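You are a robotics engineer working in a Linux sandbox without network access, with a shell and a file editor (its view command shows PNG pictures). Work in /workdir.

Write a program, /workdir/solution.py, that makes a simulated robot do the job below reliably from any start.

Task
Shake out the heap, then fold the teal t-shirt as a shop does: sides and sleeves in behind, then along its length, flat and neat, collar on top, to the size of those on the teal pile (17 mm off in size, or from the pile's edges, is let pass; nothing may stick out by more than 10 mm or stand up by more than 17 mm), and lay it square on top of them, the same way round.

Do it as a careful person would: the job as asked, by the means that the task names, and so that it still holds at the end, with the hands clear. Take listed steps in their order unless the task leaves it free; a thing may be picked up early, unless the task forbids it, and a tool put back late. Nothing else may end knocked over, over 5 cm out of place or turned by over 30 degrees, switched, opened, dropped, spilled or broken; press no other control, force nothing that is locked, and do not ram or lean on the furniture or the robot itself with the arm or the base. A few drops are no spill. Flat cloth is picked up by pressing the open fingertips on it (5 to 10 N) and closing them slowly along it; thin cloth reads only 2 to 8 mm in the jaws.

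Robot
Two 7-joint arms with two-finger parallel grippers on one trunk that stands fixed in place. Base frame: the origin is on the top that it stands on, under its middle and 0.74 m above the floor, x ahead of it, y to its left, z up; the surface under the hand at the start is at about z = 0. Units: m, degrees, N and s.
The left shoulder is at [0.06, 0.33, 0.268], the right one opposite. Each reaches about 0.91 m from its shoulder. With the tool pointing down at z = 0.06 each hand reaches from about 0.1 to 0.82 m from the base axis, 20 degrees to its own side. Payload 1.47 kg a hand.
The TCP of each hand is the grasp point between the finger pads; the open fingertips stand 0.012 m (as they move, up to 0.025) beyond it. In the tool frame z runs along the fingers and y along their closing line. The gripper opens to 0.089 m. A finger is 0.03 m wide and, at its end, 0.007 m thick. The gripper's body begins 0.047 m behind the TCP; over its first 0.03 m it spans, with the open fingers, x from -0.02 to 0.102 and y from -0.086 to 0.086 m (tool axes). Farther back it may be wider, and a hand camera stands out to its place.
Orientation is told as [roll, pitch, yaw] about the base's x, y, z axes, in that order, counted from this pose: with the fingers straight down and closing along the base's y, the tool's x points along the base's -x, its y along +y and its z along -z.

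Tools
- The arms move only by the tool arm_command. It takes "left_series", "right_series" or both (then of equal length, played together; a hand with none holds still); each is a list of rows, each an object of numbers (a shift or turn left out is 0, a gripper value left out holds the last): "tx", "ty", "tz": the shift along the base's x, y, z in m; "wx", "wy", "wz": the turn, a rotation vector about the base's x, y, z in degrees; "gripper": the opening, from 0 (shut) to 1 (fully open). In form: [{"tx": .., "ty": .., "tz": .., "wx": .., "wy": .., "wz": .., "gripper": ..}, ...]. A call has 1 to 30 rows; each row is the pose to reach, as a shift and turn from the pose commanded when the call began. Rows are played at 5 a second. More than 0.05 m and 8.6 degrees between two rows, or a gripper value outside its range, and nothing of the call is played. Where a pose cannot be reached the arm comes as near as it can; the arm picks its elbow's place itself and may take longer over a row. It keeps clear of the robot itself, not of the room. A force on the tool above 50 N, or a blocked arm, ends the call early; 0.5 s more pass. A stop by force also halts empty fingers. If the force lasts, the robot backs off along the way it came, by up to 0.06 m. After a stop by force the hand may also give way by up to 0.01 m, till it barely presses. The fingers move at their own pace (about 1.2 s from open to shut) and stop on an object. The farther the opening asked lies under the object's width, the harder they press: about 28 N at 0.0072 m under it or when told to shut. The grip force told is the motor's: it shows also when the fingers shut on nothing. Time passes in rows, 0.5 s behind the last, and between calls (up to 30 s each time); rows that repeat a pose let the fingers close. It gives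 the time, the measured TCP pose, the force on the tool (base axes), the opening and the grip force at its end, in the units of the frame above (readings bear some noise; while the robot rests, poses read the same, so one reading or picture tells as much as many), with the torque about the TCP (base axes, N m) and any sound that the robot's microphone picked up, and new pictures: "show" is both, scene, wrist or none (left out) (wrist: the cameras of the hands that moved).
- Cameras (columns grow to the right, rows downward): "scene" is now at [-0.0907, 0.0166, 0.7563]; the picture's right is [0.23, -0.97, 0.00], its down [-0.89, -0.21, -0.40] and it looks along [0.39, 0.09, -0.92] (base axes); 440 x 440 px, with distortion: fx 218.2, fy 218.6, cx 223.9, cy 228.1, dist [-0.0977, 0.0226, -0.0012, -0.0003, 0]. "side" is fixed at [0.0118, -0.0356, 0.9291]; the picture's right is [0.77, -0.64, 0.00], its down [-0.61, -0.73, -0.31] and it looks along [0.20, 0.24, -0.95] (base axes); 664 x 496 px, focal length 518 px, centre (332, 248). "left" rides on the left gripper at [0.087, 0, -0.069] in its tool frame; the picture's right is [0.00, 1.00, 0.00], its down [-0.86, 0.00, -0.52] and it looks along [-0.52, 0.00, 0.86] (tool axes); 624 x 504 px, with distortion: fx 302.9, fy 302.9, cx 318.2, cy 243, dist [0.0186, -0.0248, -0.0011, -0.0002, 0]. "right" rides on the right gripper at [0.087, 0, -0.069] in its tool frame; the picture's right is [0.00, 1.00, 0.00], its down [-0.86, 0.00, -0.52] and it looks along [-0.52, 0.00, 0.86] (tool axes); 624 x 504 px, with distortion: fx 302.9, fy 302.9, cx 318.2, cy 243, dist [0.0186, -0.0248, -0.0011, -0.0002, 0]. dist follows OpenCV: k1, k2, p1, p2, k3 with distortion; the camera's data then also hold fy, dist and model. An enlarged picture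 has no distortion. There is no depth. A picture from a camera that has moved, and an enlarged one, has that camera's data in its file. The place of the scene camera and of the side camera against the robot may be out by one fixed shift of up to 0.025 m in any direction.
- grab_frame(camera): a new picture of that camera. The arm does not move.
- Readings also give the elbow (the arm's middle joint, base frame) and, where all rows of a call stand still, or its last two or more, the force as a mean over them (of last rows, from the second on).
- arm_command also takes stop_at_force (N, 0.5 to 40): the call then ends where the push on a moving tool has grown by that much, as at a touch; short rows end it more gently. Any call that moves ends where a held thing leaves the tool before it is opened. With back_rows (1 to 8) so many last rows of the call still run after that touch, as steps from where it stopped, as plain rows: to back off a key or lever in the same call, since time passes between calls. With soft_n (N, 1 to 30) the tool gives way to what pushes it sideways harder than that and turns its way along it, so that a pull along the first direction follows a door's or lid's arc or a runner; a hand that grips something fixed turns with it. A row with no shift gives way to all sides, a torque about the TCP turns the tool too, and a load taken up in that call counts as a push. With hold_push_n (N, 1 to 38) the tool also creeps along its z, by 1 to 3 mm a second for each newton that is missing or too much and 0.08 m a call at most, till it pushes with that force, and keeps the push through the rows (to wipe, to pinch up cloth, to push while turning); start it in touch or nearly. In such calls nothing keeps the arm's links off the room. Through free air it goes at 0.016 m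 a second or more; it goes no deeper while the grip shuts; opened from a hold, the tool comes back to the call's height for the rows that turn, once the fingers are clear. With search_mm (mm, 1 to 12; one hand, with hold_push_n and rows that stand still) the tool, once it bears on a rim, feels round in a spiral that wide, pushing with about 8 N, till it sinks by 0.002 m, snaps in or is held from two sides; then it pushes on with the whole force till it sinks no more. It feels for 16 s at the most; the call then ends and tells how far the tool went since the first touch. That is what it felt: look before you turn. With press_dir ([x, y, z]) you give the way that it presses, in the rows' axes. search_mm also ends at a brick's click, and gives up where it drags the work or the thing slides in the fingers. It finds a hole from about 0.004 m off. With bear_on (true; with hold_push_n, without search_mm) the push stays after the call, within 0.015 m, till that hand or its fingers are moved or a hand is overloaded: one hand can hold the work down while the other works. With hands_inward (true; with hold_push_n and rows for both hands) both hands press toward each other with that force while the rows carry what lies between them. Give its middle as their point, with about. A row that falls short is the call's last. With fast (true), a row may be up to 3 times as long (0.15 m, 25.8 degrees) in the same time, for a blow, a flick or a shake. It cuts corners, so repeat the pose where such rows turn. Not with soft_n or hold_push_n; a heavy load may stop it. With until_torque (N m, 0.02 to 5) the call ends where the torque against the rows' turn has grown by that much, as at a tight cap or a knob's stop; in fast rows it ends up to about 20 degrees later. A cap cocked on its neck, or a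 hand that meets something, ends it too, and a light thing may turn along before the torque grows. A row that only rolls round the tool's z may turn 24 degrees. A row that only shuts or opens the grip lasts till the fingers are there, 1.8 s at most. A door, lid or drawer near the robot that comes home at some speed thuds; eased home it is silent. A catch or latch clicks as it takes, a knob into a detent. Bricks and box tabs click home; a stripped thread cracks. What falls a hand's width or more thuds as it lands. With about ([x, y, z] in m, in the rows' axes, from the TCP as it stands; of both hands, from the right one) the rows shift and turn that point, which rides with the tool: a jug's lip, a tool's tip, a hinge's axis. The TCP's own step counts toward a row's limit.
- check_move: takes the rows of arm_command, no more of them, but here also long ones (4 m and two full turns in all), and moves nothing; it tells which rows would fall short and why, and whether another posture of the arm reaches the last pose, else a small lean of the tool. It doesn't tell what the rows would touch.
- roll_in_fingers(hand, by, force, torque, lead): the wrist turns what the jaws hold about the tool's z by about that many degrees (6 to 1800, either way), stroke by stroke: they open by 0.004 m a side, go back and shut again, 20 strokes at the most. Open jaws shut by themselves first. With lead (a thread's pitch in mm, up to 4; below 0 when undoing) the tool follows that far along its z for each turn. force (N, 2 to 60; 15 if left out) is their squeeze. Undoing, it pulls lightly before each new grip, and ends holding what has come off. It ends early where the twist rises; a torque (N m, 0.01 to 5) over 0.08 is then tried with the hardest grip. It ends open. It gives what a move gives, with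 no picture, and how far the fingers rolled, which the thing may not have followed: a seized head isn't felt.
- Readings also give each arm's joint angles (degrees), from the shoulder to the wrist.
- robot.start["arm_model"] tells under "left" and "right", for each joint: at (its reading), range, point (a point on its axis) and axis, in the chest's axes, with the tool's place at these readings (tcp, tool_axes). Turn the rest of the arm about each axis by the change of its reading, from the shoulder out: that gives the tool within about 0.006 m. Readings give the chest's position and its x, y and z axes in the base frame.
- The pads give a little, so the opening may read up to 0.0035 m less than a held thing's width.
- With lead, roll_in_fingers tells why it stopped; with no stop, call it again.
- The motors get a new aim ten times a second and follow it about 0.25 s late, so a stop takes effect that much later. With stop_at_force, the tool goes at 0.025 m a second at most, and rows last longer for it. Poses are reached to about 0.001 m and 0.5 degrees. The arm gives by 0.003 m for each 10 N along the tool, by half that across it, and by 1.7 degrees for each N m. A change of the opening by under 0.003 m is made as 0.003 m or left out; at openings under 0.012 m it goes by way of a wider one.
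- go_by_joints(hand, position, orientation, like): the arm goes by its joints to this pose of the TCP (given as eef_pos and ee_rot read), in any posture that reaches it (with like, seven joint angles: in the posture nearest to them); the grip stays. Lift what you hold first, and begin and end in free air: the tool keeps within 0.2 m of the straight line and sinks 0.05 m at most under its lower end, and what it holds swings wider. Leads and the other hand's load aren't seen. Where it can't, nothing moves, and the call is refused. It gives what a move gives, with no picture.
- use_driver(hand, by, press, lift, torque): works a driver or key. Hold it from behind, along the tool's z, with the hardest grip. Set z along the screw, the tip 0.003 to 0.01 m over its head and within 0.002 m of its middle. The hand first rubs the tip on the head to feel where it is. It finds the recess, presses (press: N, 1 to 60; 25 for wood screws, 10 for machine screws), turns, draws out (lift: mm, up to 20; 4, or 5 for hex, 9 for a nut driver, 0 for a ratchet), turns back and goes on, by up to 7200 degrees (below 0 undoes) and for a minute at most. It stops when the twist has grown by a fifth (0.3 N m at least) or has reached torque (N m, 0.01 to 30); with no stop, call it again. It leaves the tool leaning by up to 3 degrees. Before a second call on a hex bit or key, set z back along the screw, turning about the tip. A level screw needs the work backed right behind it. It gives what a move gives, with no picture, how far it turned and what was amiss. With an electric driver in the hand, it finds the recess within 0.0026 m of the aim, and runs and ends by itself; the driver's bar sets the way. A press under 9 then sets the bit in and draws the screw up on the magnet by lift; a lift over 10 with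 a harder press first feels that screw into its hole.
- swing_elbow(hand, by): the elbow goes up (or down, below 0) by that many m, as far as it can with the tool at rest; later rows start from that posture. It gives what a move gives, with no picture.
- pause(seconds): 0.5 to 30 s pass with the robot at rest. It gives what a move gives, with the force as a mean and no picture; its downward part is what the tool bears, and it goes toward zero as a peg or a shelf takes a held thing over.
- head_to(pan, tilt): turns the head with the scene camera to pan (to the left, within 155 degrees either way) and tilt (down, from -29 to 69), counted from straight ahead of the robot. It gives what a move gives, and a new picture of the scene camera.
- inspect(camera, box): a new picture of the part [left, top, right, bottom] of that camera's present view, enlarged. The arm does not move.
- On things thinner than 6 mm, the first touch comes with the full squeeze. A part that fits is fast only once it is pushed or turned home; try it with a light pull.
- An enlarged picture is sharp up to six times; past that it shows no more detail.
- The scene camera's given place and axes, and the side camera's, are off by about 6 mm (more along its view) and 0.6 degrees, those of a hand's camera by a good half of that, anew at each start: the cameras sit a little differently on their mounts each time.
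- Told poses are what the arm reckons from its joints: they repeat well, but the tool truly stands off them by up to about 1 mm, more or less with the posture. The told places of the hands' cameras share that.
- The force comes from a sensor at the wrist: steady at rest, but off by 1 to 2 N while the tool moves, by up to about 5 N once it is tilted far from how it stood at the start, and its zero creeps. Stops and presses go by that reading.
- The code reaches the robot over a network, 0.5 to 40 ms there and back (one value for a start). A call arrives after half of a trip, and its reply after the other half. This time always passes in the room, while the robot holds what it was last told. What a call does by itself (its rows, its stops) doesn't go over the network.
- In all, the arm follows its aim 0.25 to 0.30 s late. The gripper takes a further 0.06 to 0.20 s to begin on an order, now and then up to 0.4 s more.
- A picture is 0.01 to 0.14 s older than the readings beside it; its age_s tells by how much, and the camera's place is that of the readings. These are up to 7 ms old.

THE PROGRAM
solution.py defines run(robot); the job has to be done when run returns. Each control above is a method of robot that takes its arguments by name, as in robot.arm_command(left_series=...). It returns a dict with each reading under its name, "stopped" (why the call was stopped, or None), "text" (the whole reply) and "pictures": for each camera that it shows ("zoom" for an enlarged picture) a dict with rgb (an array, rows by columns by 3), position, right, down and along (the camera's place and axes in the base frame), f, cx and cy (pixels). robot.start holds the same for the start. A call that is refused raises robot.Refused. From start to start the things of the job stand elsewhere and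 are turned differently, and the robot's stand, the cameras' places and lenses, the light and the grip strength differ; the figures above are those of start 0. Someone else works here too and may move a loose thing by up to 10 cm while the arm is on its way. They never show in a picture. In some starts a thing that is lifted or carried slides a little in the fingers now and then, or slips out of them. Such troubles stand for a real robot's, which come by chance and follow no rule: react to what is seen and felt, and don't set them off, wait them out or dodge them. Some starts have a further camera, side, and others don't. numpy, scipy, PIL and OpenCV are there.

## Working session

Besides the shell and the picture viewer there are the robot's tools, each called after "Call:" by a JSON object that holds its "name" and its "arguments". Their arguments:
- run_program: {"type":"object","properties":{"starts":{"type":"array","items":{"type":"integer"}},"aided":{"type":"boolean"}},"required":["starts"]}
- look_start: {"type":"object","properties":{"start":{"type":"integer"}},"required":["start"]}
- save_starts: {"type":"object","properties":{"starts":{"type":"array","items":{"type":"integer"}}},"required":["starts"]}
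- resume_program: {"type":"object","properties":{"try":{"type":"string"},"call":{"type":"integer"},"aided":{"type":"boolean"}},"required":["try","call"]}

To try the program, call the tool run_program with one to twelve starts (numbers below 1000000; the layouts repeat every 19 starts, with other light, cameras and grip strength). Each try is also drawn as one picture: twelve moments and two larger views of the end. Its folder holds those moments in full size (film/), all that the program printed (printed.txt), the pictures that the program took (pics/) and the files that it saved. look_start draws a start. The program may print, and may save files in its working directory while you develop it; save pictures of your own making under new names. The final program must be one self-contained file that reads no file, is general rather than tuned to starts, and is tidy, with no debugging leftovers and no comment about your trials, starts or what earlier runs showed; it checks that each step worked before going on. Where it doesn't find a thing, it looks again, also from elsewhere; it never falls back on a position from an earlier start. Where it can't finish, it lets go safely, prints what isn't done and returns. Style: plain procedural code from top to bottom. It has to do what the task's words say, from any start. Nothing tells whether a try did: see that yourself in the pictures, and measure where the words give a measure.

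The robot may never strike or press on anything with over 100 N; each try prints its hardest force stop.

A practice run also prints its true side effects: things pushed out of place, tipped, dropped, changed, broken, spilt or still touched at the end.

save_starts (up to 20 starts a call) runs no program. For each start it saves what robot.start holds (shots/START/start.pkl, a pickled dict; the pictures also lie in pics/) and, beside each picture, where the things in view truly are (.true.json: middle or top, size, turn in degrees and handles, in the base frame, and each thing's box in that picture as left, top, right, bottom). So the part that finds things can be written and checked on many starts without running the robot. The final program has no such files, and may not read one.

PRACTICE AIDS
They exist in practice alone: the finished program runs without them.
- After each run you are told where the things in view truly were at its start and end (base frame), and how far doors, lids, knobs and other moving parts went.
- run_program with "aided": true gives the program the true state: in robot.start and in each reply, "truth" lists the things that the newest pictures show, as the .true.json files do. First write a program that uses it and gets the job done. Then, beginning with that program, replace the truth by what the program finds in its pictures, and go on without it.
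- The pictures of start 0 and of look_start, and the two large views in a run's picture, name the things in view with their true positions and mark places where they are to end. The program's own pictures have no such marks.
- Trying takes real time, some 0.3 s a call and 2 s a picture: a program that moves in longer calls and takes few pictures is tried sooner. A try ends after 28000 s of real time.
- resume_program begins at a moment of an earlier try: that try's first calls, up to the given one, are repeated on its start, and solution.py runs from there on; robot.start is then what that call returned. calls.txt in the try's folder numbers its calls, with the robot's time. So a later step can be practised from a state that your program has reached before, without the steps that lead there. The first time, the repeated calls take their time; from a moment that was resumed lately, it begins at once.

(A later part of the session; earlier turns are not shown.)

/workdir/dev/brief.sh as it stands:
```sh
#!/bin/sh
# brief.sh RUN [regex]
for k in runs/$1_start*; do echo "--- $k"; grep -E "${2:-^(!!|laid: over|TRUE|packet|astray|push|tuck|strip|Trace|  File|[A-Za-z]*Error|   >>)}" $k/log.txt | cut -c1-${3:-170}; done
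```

Call:
{"name": "run_program", "arguments": {"starts": [77,78,79,81,82,85,87,92,93,94], "aided": true}}

```text
start 77: the program ran to its end; ended at 210 s after 101 calls; force stops 0; side effects: none; picture: runs/038_start77/film.png
truly, at the start (base frame, m): teal t-shirt middle [0.485, 0.274, 0.032], its own corners (two of the hem, then the upper outer ends) [[0.538, 0.333, 0.001], [0.493, 0.276, 0.001], [0.381, 0.309, 0.001], [0.578, 0.259, 0.001]], the middle of its top edge [0.41, 0.231, 0.005], 20% lying open; folded teal t-shirt middle [0.264, -0.012, 0.031], turned 64.0 degrees; folded teal t-shirt middle [0.25, -0.012, 0.01], turned 61.0 degrees
truly, at the end (base frame, m): teal t-shirt middle [0.27, -0.014, 0.055], its own corners (two of the hem, then the upper outer ends) [[0.201, -0.01, 0.047], [0.233, 0.044, 0.055], [0.276, 0.041, 0.059], [0.255, -0.034, 0.057]], the middle of its top edge [0.159, 0.04, 0.04], 28% lying open; folded teal t-shirt middle [0.264, -0.012, 0.031], turned 64.0 degrees; folded teal t-shirt middle [0.25, -0.012, 0.01], turned 61.0 degrees

start 78: the program ran to its end; ended at 291 s after 152 calls; force stops 0; side effects: none; picture: runs/038_start78/film.png
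truly, at the start (base frame, m): teal t-shirt middle [0.476, 0.292, 0.032], its own corners (two of the hem, then the upper outer ends) [[0.424, 0.232, 0.001], [0.468, 0.29, 0.001], [0.581, 0.257, 0.001], [0.383, 0.307, 0.001]], the middle of its top edge [0.551, 0.335, 0.005], 20% lying open; folded teal t-shirt middle [0.222, -0.096, 0.031], turned 59.0 degrees; folded teal t-shirt middle [0.206, -0.097, 0.01], turned 57.0 degrees
truly, at the end (base frame, m): teal t-shirt middle [0.511, 0.148, -0.003], its own corners (two of the hem, then the upper outer ends) [[0.285, 0.021, 0.013], [0.317, 0.33, 0.002], [0.627, 0.313, 0.006], [0.512, -0.04, -0.096]], the middle of its top edge [0.698, 0.129, -0.025], 84% lying open; folded teal t-shirt middle [0.222, -0.096, 0.031], turned 59.0 degrees; folded teal t-shirt middle [0.206, -0.097, 0.01], turned 57.0 degrees
lay_by_hem: the hem does not lie open
check_open: the shirt does not lie open
lay_by_hem: the hem does not lie open
check_open: the shirt does not lie open
Not done: make room, spread, lay by hem, check open, fold first side, fold second side, fold length, fetch pile, carry, neaten, put back

start 79: the program ran to its end; ended at 399 s after 190 calls; force stops 0; side effects: none; picture: runs/038_start79/film.png
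truly, at the start (base frame, m): teal t-shirt middle [0.151, 0.063, 0.032], its own corners (two of the hem, then the upper outer ends) [[0.155, -0.016, 0.001], [0.146, 0.056, 0.001], [0.249, 0.112, 0.001], [0.074, 0.008, 0.001]], the middle of its top edge [0.173, 0.147, 0.005], 20% lying open
truly, at the end (base frame, m): teal t-shirt middle [0.071, 0.512, 0.054], its own corners (two of the hem, then the upper outer ends) [[0.143, 0.565, 0.056], [0.139, 0.446, 0.045], [0.088, 0.499, 0.057], [0.098, 0.571, 0.05]], the middle of its top edge [0.194, 0.5, 0.043], 30% lying open; duster middle [0.281, 0.764, 0.018], its own corners [[0.375, 0.816, 0.005], [0.372, 0.729, 0.01], [0.19, 0.757, 0.001], [0.243, 0.85, 0.001]], 25% lying open; folded teal t-shirt middle [0.087, 0.509, 0.031], turned -91.0 degrees; folded teal t-shirt middle [0.093, 0.514, 0.01], turned -91.0 degrees

start 81: the program ran to its end; ended at 623 s after 295 calls; force stops 0; side effects: none; picture: runs/038_start81/film.png
truly, at the start (base frame, m): teal t-shirt middle [0.169, 0.057, 0.032], its own corners (two of the hem, then the upper outer ends) [[0.165, 0.136, 0.001], [0.174, 0.064, 0.001], [0.071, 0.008, 0.001], [0.246, 0.112, 0.001]], the middle of its top edge [0.147, -0.027, 0.005], 20% lying open; folded teal t-shirt middle [0.05, 0.512, 0.031], turned -90.0 degrees
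truly, at the end (base frame, m): teal t-shirt middle [0.317, 0.045, 0.011], its own corners (two of the hem, then the upper outer ends) [[0.241, -0.228, 0.007], [0.479, -0.083, 0.011], [0.371, 0.218, 0.001], [0.293, 0.076, 0.009]], the middle of its top edge [0.298, 0.218, 0.039], 48% lying open; folded teal t-shirt middle [0.056, 0.499, 0.031], turned -100.0 degrees; folded teal t-shirt middle [0.056, 0.489, 0.01], turned -101.0 degrees
put_back: the shirt has slid on the pile
lay_by_hem: the hem does not lie open
lay_by_hem: the hem does not lie open
lay_by_hem: the hem does not lie open
Not done: make room, spread, lay by hem, check open, fold first side, fold second side, fold length, fetch pile, carry, neaten, put back

start 82: the program ran to its end; ended at 601 s after 264 calls; force stops 0; side effects: none; picture: runs/038_start82/film.png
truly, at the start (base frame, m): teal t-shirt middle [0.169, 0.057, 0.032], its own corners (two of the hem, then the upper outer ends) [[0.165, 0.136, 0.001], [0.174, 0.064, 0.001], [0.071, 0.008, 0.001], [0.246, 0.112, 0.001]], the middle of its top edge [0.147, -0.027, 0.005], 20% lying open
truly, at the end (base frame, m): teal t-shirt middle [0.337, -0.008, 0.005], its own corners (two of the hem, then the upper outer ends) [[0.328, -0.103, 0.002], [0.333, -0.275, 0.012], [0.56, -0.052, 0.001], [0.266, 0.161, 0.017]], the middle of its top edge [0.424, 0.157, 0.002], 75% lying open; duster middle [0.281, 0.764, 0.018], its own corners [[0.375, 0.816, 0.005], [0.372, 0.729, 0.01], [0.19, 0.757, 0.001], [0.243, 0.85, 0.001]], 25% lying open; folded teal t-shirt middle [0.095, 0.541, 0.031], turned -95.0 degrees; folded teal t-shirt middle [0.099, 0.537, 0.01], turned -99.0 degrees
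put_back: the shirt has slid on the pile
make_room: the pile is not back in its place
lay_by_hem: the hem does not lie open
lay_by_hem: the hem does not lie open
Not done: make room, spread, lay by hem, check open, fold first side, fold second side, fold length, fetch pile, carry, neaten, put back

start 85: the program ran to its end; ended at 309 s after 144 calls; force stops 0; side effects: none; picture: runs/038_start85/film.png
truly, at the start (base frame, m): teal t-shirt middle [0.169, 0.057, 0.032], its own corners (two of the hem, then the upper outer ends) [[0.165, 0.136, 0.001], [0.174, 0.064, 0.001], [0.071, 0.008, 0.001], [0.246, 0.112, 0.001]], the middle of its top edge [0.147, -0.027, 0.005], 20% lying open; folded teal t-shirt middle [0.147, 0.539, 0.031], turned -71.0 degrees; folded teal t-shirt middle [0.155, 0.549, 0.01], turned -74.0 degrees
truly, at the end (base frame, m): teal t-shirt middle [0.135, 0.54, 0.055], its own corners (two of the hem, then the upper outer ends) [[0.192, 0.612, 0.045], [0.208, 0.515, 0.051], [0.167, 0.513, 0.055], [0.142, 0.581, 0.058]], the middle of its top edge [0.251, 0.592, 0.04], 29% lying open; folded teal t-shirt middle [0.148, 0.539, 0.031], turned -68.0 degrees; folded teal t-shirt middle [0.155, 0.544, 0.01], turned -70.0 degrees; duster middle [0.281, 0.764, 0.018], its own corners [[0.374, 0.816, 0.005], [0.371, 0.729, 0.01], [0.189, 0.758, 0.001], [0.242, 0.85, 0.001]], 25% lying open

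start 87: the program ran to its end; ended at 408 s after 186 calls; force stops 0; side effects: none; picture: runs/038_start87/film.png
truly, at the start (base frame, m): teal t-shirt middle [0.169, 0.057, 0.032], its own corners (two of the hem, then the upper outer ends) [[0.165, 0.136, 0.001], [0.174, 0.064, 0.001], [0.071, 0.008, 0.001], [0.246, 0.112, 0.001]], the middle of its top edge [0.147, -0.027, 0.005], 20% lying open; folded teal t-shirt middle [0.098, 0.528, 0.031], turned -117.0 degrees; folded teal t-shirt middle [0.107, 0.532, 0.01], turned -120.0 degrees
truly, at the end (base frame, m): teal t-shirt middle [0.091, 0.541, 0.053], its own corners (two of the hem, then the upper outer ends) [[0.195, 0.551, 0.046], [0.096, 0.485, 0.043], [0.098, 0.489, 0.057], [0.112, 0.517, 0.044]], the middle of its top edge [0.197, 0.465, 0.036], 31% lying open; folded teal t-shirt middle [0.102, 0.538, 0.031], turned -125.0 degrees; duster middle [0.281, 0.764, 0.018], its own corners [[0.375, 0.816, 0.005], [0.372, 0.729, 0.01], [0.19, 0.757, 0.001], [0.243, 0.85, 0.001]], 25% lying open; folded teal t-shirt middle [0.104, 0.538, 0.01], turned -128.0 degrees

start 92: the program ran to its end; ended at 611 s after 295 calls; force stops 0; side effects: none; picture: runs/038_start92/film.png
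truly, at the start (base frame, m): teal t-shirt middle [0.151, 0.063, 0.032], its own corners (two of the hem, then the upper outer ends) [[0.155, -0.016, 0.001], [0.146, 0.056, 0.001], [0.249, 0.112, 0.001], [0.074, 0.008, 0.001]], the middle of its top edge [0.173, 0.147, 0.005], 20% lying open
truly, at the end (base frame, m): teal t-shirt middle [0.34, 0.02, 0.007], its own corners (two of the hem, then the upper outer ends) [[0.257, -0.237, 0.017], [0.482, -0.119, 0.002], [0.444, 0.198, 0.007], [0.461, -0.012, 0.003]], the middle of its top edge [0.317, 0.201, 0.009], 55% lying open; folded teal t-shirt middle [0.104, 0.542, 0.031], turned -55.0 degrees; duster middle [0.281, 0.764, 0.018], its own corners [[0.374, 0.816, 0.005], [0.371, 0.729, 0.01], [0.189, 0.758, 0.001], [0.242, 0.85, 0.001]], 25% lying open; folded teal t-shirt middle [0.107, 0.544, 0.01], turned -57.0 degrees
put_back: the shirt has slid on the pile
lay_by_hem: the hem does not lie open
lay_by_hem: the hem does not lie open
lay_by_hem: the hem does not lie open
Not done: make room, spread, lay by hem, check open, fold first side, fold second side, fold length, fetch pile, carry, neaten, put back

start 93: the program ran to its end; ended at 373 s after 175 calls; force stops 0; side effects: none; picture: runs/038_start93/film.png
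truly, at the start (base frame, m): teal t-shirt middle [0.151, 0.063, 0.032], its own corners (two of the hem, then the upper outer ends) [[0.155, -0.016, 0.001], [0.146, 0.056, 0.001], [0.249, 0.112, 0.001], [0.074, 0.008, 0.001]], the middle of its top edge [0.173, 0.147, 0.005], 20% lying open; folded teal t-shirt middle [0.198, 0.565, 0.031], turned -88.0 degrees; folded teal t-shirt middle [0.208, 0.57, 0.01], turned -91.0 degrees; duster middle [0.281, 0.764, 0.018], its own corners [[0.375, 0.816, 0.005], [0.372, 0.729, 0.01], [0.19, 0.757, 0.001], [0.243, 0.85, 0.001]], 25% lying open
truly, at the end (base frame, m): teal t-shirt middle [0.185, 0.58, 0.054], its own corners (two of the hem, then the upper outer ends) [[0.255, 0.645, 0.048], [0.251, 0.541, 0.043], [0.199, 0.569, 0.051], [0.248, 0.656, 0.053]], the middle of its top edge [0.313, 0.58, 0.033], 29% lying open; folded teal t-shirt middle [0.194, 0.574, 0.031], turned -88.0 degrees; folded teal t-shirt middle [0.2, 0.578, 0.01], turned -90.0 degrees; duster middle [0.281, 0.764, 0.018], its own corners [[0.375, 0.816, 0.005], [0.372, 0.729, 0.01], [0.19, 0.757, 0.001], [0.243, 0.85, 0.001]], 25% lying open

start 94: the program ran to its end; ended at 300 s after 138 calls; force stops 0; side effects: none; picture: runs/038_start94/film.png
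truly, at the start (base frame, m): teal t-shirt middle [0.169, 0.057, 0.032], its own corners (two of the hem, then the upper outer ends) [[0.165, 0.136, 0.001], [0.174, 0.064, 0.001], [0.071, 0.008, 0.001], [0.246, 0.112, 0.001]], the middle of its top edge [0.147, -0.027, 0.005], 20% lying open; folded teal t-shirt middle [0.119, 0.527, 0.031], turned -118.0 degrees; folded teal t-shirt middle [0.128, 0.53, 0.01], turned -121.0 degrees
truly, at the end (base frame, m): teal t-shirt middle [0.11, 0.539, 0.054], its own corners (two of the hem, then the upper outer ends) [[0.203, 0.524, 0.046], [0.136, 0.456, 0.05], [0.084, 0.47, 0.05], [0.133, 0.547, 0.051]], the middle of its top edge [0.209, 0.464, 0.043], 29% lying open; folded teal t-shirt middle [0.125, 0.533, 0.031], turned -127.0 degrees; folded teal t-shirt middle [0.127, 0.537, 0.01], turned -129.0 degrees; duster middle [0.281, 0.764, 0.018], its own corners [[0.374, 0.816, 0.005], [0.371, 0.729, 0.01], [0.189, 0.758, 0.001], [0.242, 0.85, 0.001]], 25% lying open
```

```bash
cd /workdir && cp -r src src_038 && sh dev/brief.sh 038 '!!|^push|astray|TRUE|^laid:|^short|^packet|Error|^tuck|slid' 200
```

```text
--- runs/038_start77
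astray 0.0 [0. 0.] 0
packet 0.226 0.174 fill 0.917 -12.6
laid: over [-0.001 -0.001 -0.001 -0.002] top 0.043 177.4
TRUE  mid [-6. -1.] [[-102, 87], [-104, -83], [110, -83], [109, 87]] top 0.079 pile seen off [3. 1.] 0.6
laid: over [-0.001 -0.001  0.    -0.003] top 0.038 200.9
TRUE  mid [-6. -1.] [[-102, 87], [-105, -83], [111, -84], [110, 88]] top 0.074 pile seen off [3. 1.] 0.6
short [0.005 0.005 0.004 0.007]
astray 0.0 [0. 0.] 0
TRUE final mid [-6. -1.] [[-102, 87], [-105, -83], [111, -84], [110, 88]] top 0.074 pile seen off [3. 1.] 0.6
--- runs/038_start78
astray 0.0 [0. 0.] 0
!! Spoilt the hem does not lie open 
astray 0.0 [0. 0.] 0
!! Spoilt the shirt does not lie open 
astray 0.0 [0. 0.] 0
!! Spoilt the hem does not lie open 
astray 0.0 [0. 0.] 0
!! Spoilt the shirt does not lie open 
--- runs/038_start79
astray 0.0 [0. 0.] 0
packet 0.216 0.19 fill 0.91 178.9
push left room 0.012 risk 0.0284  [0.462 0.259] -46 fingers [-0.097  0.056] [-25.   6.] 217.1
laid: over [0.001 0.01  0.009 0.001] top 0.045 295.8
TRUE  mid [-14.   3.] [[-103, -93], [102, -87], [101, 87], [-112, 84]] top 0.079 pile seen off [-2.  0.] 0.2
tuck left 0.01 [0.544, 0.331, 0.048, -28.772, 0.0, 0.0]
tuck left 0.009 [0.435, 0.202, 0.048, -28.772, 0.0, 0.0]
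laid: over [0.002 0.002 0.03  0.002] top 0.045 311.8
TRUE  mid [-14.  -3.] [[-108, -93], [99, -100], [102, 80], [-108, 86]] top 0.081 pile seen off [-2.  0.] 0.2
tuck left 0.03 [0.452, 0.189, 0.048, -28.772, 0.0, 0.0]
tuck left 0.01 [0.502, 0.166, 0.048, -28.772, 0.0, 0.0]
tuck left 0.009 [0.403, 0.219, 0.048, -28.772, 0.0, 0.0]
laid: over [0.001 0.003 0.002 0.003] top 0.043 333.6
TRUE  mid [-14.   3.] [[-107, -87], [92, -92], [102, 82], [-110, 85]] top 0.081 pile seen off [-2.  0.] 0.2
laid: over [0.004 0.006 0.005 0.003] top 0.037 354.9
TRUE  mid [-14.   3.] [[-110, -87], [98, -96], [106, 81], [-109, 90]] top 0.073 pile seen off [-2.  0.] 0.2
short [ 0.    -0.002 -0.     0.001]
astray 0.451 [ 0.385 -0.232] -25
push left room 0.062 risk 0.0124 via [0.442 0.307] -44 fingers [ 0.083 -0.061] [135.  13.] 354.9
astray 0.407 [ 0.349 -0.2  ] -39
push left room 0.008 risk 0.0024  [0.087 0.509] -4 fingers [0.115 0.   ] [-180.   13.] 371.5
astray 0.006 [-0.002  0.   ] 4
TRUE final mid [-16.   3.] [[-112, -87], [97, -95], [105, 82], [-112, 91]] top 0.073 pile seen off [-2. -0.] 1.2
--- runs/038_start81
astray 0.0 [0. 0.] 0
packet 0.225 0.189 fill 0.874 -179.1
push left room 0.011 risk 0.0536 via [0.258 0.483] -29 fingers [-0.119  0.028] [-0.  9.] 162.1
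push left room 0.011 risk 0.0403  [0.423 0.288] -14 fingers [-0.088  0.064] [-45.  13.] 187.4
laid: over [ 0.008  0.014 -0.     0.011] top 0.046 252.1
TRUE  mid [-17.   8.] [[-110, -89], [127, -58], [95, 102], [-117, 81]] top 0.082 pile seen off [0. 0.] 1.3
tuck left 0.014 [0.447, 0.365, 0.048, -13.706, 0.0, 0.0]
tuck left 0.01 [0.507, 0.355, 0.048, -13.706, 0.0, 0.0]
tuck left 0.008 [0.319, 0.357, 0.048, 76.294, -5.924, -24.288]
laid: over [ 0.004  0.001 -0.001  0.011] top 0.051 277.9
TRUE  mid [-15.   3.] [[-111, -89], [126, -62], [97, 85], [-111, 78]] top 0.085 pile seen off [0. 0.] 1.3
laid: over [ 0.007  0.005 -0.     0.011] top 0.042 305.1
TRUE  mid [-16.   4.] [[-111, -90], [128, -61], [100, 89], [-119, 78]] top 0.075 pile seen off [0. 0.] 1.3
short [-0.004 -0.003  0.003 -0.006]
astray 0.427 [ 0.365 -0.22 ] -14
push left room 0.053 risk 0.0128 via [0.353 0.323] -59 fingers [ 0.096 -0.051] [155.  14.] 305.1
!! Spoilt the shirt has slid on the pile 
astray 0.353 [ 0.29  -0.189] -46
push left room 0.005 risk 0.0037  [0.048 0.513] 1 fingers [0.115 0.   ] [-180.    9.] 361.0
astray 0.023 [ 0.005 -0.017] -9
!! Spoilt the hem does not lie open 
astray 0.023 [ 0.005 -0.017] -9
!! Spoilt the hem does not lie open 
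astray 0.023 [ 0.005 -0.017] -9
!! Spoilt the hem does not lie open 
astray 0.023 [ 0.005 -0.017] -9
--- runs/038_start82
astray 0.0 [0. 0.] 0
packet 0.222 0.181 fill 0.927 -179.8
push left room 0.008 risk 0.0227  [0.446 0.305] -15 fingers [-0.084  0.064] [-45.  10.] 162.6
laid: over [ 0.005  0.006 -0.001  0.003] top 0.04 232.2
TRUE  mid [-14.   3.] [[-109, -91], [115, -76], [104, 89], [-111, 87]] top 0.079 pile seen off [-2.  2.] 0.7
laid: over [ 0.007  0.006 -0.001  0.003] top 0.039 252.0
TRUE  mid [-15.   3.] [[-111, -91], [116, -76], [96, 98], [-114, 89]] top 0.073 pile seen off [-2.  2.] 0.7
short [-0.004 -0.003  0.004  0.   ]
astray 0.422 [ 0.341 -0.248] -6
push left room 0.008 risk 0.0077  [0.106 0.555] 2 fingers [ 0.095 -0.051] [155.  21.] 252.0
!! Spoilt the shirt has slid on the pile 
astray 0.09 [ 0.015 -0.029] 56
push left room 0.022 risk 0.0457 via [0.021 0.586] 93 fingers [ 0.073 -0.073] [115.  -4.] 314.5
astray 0.174 [-0.078  0.013] 104
push left room 0.059 risk 0.0146  [0.106 0.535] 2 fingers [0.073 0.073] [-115.    5.] 338.1
astray 0.067 [ 0.024 -0.035] 35
push left room 0.013 risk 0.0311 via [0.03  0.581] 87 fingers [ 0.082 -0.06 ] [135.   4.] 364.6
astray 0.158 [-0.079  0.027] 89
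push left room 0.062 risk 0.0145  [0.106 0.535] 2 fingers [0.073 0.073] [-115.    5.] 387.2
astray 0.052 [ 0.008 -0.032] 26
push left room 0.013 risk 0.0461 via [0.044 0.523] 4 fingers [0.113 0.   ] [-180.   -3.] 410.8
astray 0.075 [-0.054 -0.045] 17
push left room 0.011 risk 0.0132 via [0.222 0.51 ] -21 fingers [-0.113  0.028] [-0. 11.] 426.8
!! Halt the pile is not back in its place 
astray 0.131 [ 0.125 -0.039] -6
push left room 0.028 risk 0.0007  [0.096 0.555] -8 fingers [0.113 0.   ] [-180.   13.] 454.1
astray 0.014 [-0.002 -0.013] 3
!! Spoilt the hem does not lie open 
astray 0.014 [-0.002 -0.013] 3
!! Spoilt the hem does not lie open 
astray 0.014 [-0.002 -0.013] 3
--- runs/038_start85
astray 0.0 [0. 0.] 0
packet 0.218 0.182 fill 0.9 -175.8
push left room 0.024 risk 0.0137  [0.425 0.343] -11 fingers [-0.076  0.076] [-65.  19.] 183.9
laid: over [ 0.003  0.004 -0.004  0.004] top 0.049 252.0
TRUE  mid [-11.   5.] [[-105, -84], [112, -72], [104, 93], [-103, 86]] top 0.084 pile seen off [-0.  3.] 0.2
laid: over [ 0.004  0.004 -0.004  0.008] top 0.041 280.0
TRUE  mid [-11.   4.] [[-107, -84], [114, -73], [106, 94], [-106, 87]] top 0.076 pile seen off [-0.  3.] 0.2
short [-0.002 -0.002  0.007 -0.002]
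astray 0.334 [ 0.264 -0.198] -33
push left room 0.028 risk 0.002  [0.15  0.543] 20 fingers [ 0.083 -0.061] [135.  19.] 280.0
astray 0.007 [-0.002  0.002] 4
TRUE final mid [-12.   6.] [[-108, 88], [-107, -84], [114, -70], [104, 97]] top 0.076 pile seen off [3. 5.] 1.9
--- runs/038_start87
astray 0.0 [0. 0.] 0
packet 0.223 0.188 fill 0.907 -175.7
push left room 0.01 risk 0.0301  [0.52  0.205] -71 fingers [-0.115  0.   ] [-0.  9.] 184.0
laid: over [0.008 0.001 0.014 0.006] top 0.045 260.4
TRUE  mid [-11.  -9.] [[-113, -91], [109, -98], [108, 87], [-101, 89]] top 0.08 pile seen off [-2. -0.] 0.7
tuck left 0.014 [0.432, 0.16, 0.049, -67.277, 0.0, 0.0]
tuck left 0.011 [0.453, 0.101, 0.049, -67.277, 0.0, 0.0]
tuck left 0.011 [0.406, 0.213, 0.049, -67.277, 0.0, 0.0]
laid: over [0.008 0.001 0.002 0.006] top 0.051 284.1
TRUE  mid [-11.  -3.] [[-109, -88], [112, -84], [109, 88], [-101, 89]] top 0.084 pile seen off [-2. -0.] 0.7
laid: over [0.008 0.003 0.007 0.006] top 0.048 311.6
TRUE  mid [-10.  -4.] [[-113, -88], [116, -87], [107, 91], [-103, 88]] top 0.073 pile seen off [-2. -0.] 0.7
laid: over [0.01  0.    0.008 0.007] top 0.047 333.6
TRUE  mid [-11.  -5.] [[-115, -89], [117, -87], [107, 91], [-103, 89]] top 0.072 pile seen off [-2. -0.] 0.7
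tuck left 0.01 [0.426, 0.29, 0.049, 22.723, 0.0, 0.0]
tuck left 0.008 [0.42, 0.172, 0.049, -67.277, 0.0, 0.0]
laid: over [0.002 0.001 0.004 0.008] top 0.049 350.4
TRUE  mid [-10.  -3.] [[-109, -89], [115, -87], [107, 92], [-104, 87]] top 0.082 pile seen off [-2. -0.] 0.7
laid: over [0.007 0.    0.006 0.007] top 0.037 373.7
TRUE  mid [-10.  -4.] [[-113, -90], [117, -87], [107, 92], [-105, 88]] top 0.072 pile seen off [-2. -0.] 0.7
short [-0.004  0.003 -0.002 -0.003]
astray 0.519 [ 0.401 -0.324] -41
push left room 0.008 risk 0.0035  [0.095 0.53 ] -26 fingers [0.115 0.028] [-180.   12.] 373.7
astray 0.015 [0.007 0.007] -8
TRUE final mid [-11.  -4.] [[-114, -91], [117, -85], [106, 93], [-105, 89]] top 0.073 pile seen off [ 1. -1.] 0.7
--- runs/038_start92
astray 0.0 [0. 0.] 0
packet 0.224 0.178 fill 0.903 -180.0
push left room 0.009 risk 0.0227  [0.43  0.312] -15 fingers [-0.076  0.074] [-65.  15.] 223.0
laid: over [ 0.004  0.001 -0.003  0.006] top 0.049 291.5
TRUE  mid [-13.   2.] [[-105, -86], [116, -73], [102, 92], [-108, 82]] top 0.081 pile seen off [-1.  1.] 0.9
laid: over [ 0.008  0.001 -0.003  0.005] top 0.038 314.7
TRUE  mid [-13.   2.] [[-106, -87], [117, -75], [103, 93], [-116, 81]] top 0.072 pile seen off [-1.  1.] 0.9
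short [-0.005  0.002  0.006 -0.   ]
astray 0.391 [ 0.313 -0.224] -47
push left room 0.025 risk 0.0054  [0.105 0.547] 32 fingers [ 0.083 -0.061] [135.  20.] 314.7
!! Spoilt the shirt has slid on the pile 
astray 0.008 [-0.001  0.005] 4
!! Spoilt the hem does not lie open 
astray 0.008 [-0.001  0.005] 4
!! Spoilt the hem does not lie open 
astray 0.008 [-0.001  0.005] 4
!! Spoilt the hem does not lie open 
astray 0.008 [-0.001  0.005] 4
--- runs/038_start93
astray 0.0 [0. 0.] 0
packet 0.221 0.186 fill 0.911 -178.6
push left room 0.043 risk 0.0134  [0.449 0.317] -14 fingers [-0.075  0.077] [-65.  16.] 205.5
laid: over [-0.001  0.01   0.003  0.008] top 0.046 267.7
TRUE  mid [-10.   5.] [[-100, -85], [113, -79], [112, 79], [-108, 83]] top 0.08 pile seen off [-0.  1.] 0.6
tuck left 0.01 [0.497, 0.385, 0.049, -18.362, 0.0, 0.0]
laid: over [-0.    -0.001  0.004  0.008] top 0.048 280.5
TRUE  mid [-10.   3.] [[-101, -85], [113, -79], [110, 78], [-107, 84]] top 0.084 pile seen off [-0.  1.] 0.6
laid: over [0.001 0.002 0.003 0.007] top 0.037 307.9
TRUE  mid [-10.   3.] [[-101, -85], [115, -82], [115, 78], [-109, 85]] top 0.075 pile seen off [-0.  1.] 0.6
short [ 0.002  0.001  0.    -0.001]
astray 0.346 [ 0.237 -0.25 ] -21
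push left room 0.052 risk 0.0019  [0.199 0.567] 3 fingers [ 0.096 -0.052] [155.  15.] 307.9
astray 0.036 [-0.004 -0.019] 20
push left room 0.009 risk 0.0142 via [0.075 0.579] 8 fingers [ 0.096 -0.052] [155.  14.] 328.9
astray 0.125 [-0.123  0.023] -1
push left room 0.019 risk 0.0035  [0.199 0.567] -2 fingers [-0.115  0.028] [-0. 10.] 343.7
astray 0.012 [0.    0.012] 0
TRUE final mid [-9.  6.] [[-110, 86], [-99, -84], [117, -78], [115, 83]] top 0.075 pile seen off [5. 5.] 1.2
--- runs/038_start94
astray 0.0 [0. 0.] 0
packet 0.216 0.186 fill 0.915 179.7
push left room 0.009 risk 0.026  [0.469 0.228] -60 fingers [-0.114  0.028] [-0.  9.] 179.8
laid: over [ 0.005 -0.003  0.008 -0.001] top 0.043 254.7
TRUE  mid [-16.  -5.] [[-109, -95], [105, -84], [98, 80], [-107, 85]] top 0.08 pile seen off [ 0. -0.] 1.1
laid: over [ 0.006 -0.002  0.007  0.004] top 0.036 275.6
TRUE  mid [-16.  -5.] [[-109, -95], [111, -81], [98, 84], [-109, 85]] top 0.075 pile seen off [ 0. -0.] 1.1
short [-0.001  0.007 -0.002  0.001]
astray 0.458 [ 0.347 -0.296] -28
push left room 0.014 risk 0.0026  [0.119 0.528] -27 fingers [0.114 0.028] [-180.   12.] 275.6
astray 0.014 [0.005 0.005] -8
TRUE final mid [-16.  -4.] [[-109, -96], [110, -81], [98, 84], [-109, 85]] top 0.075 pile seen off [-0. -1.] 2.0
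```

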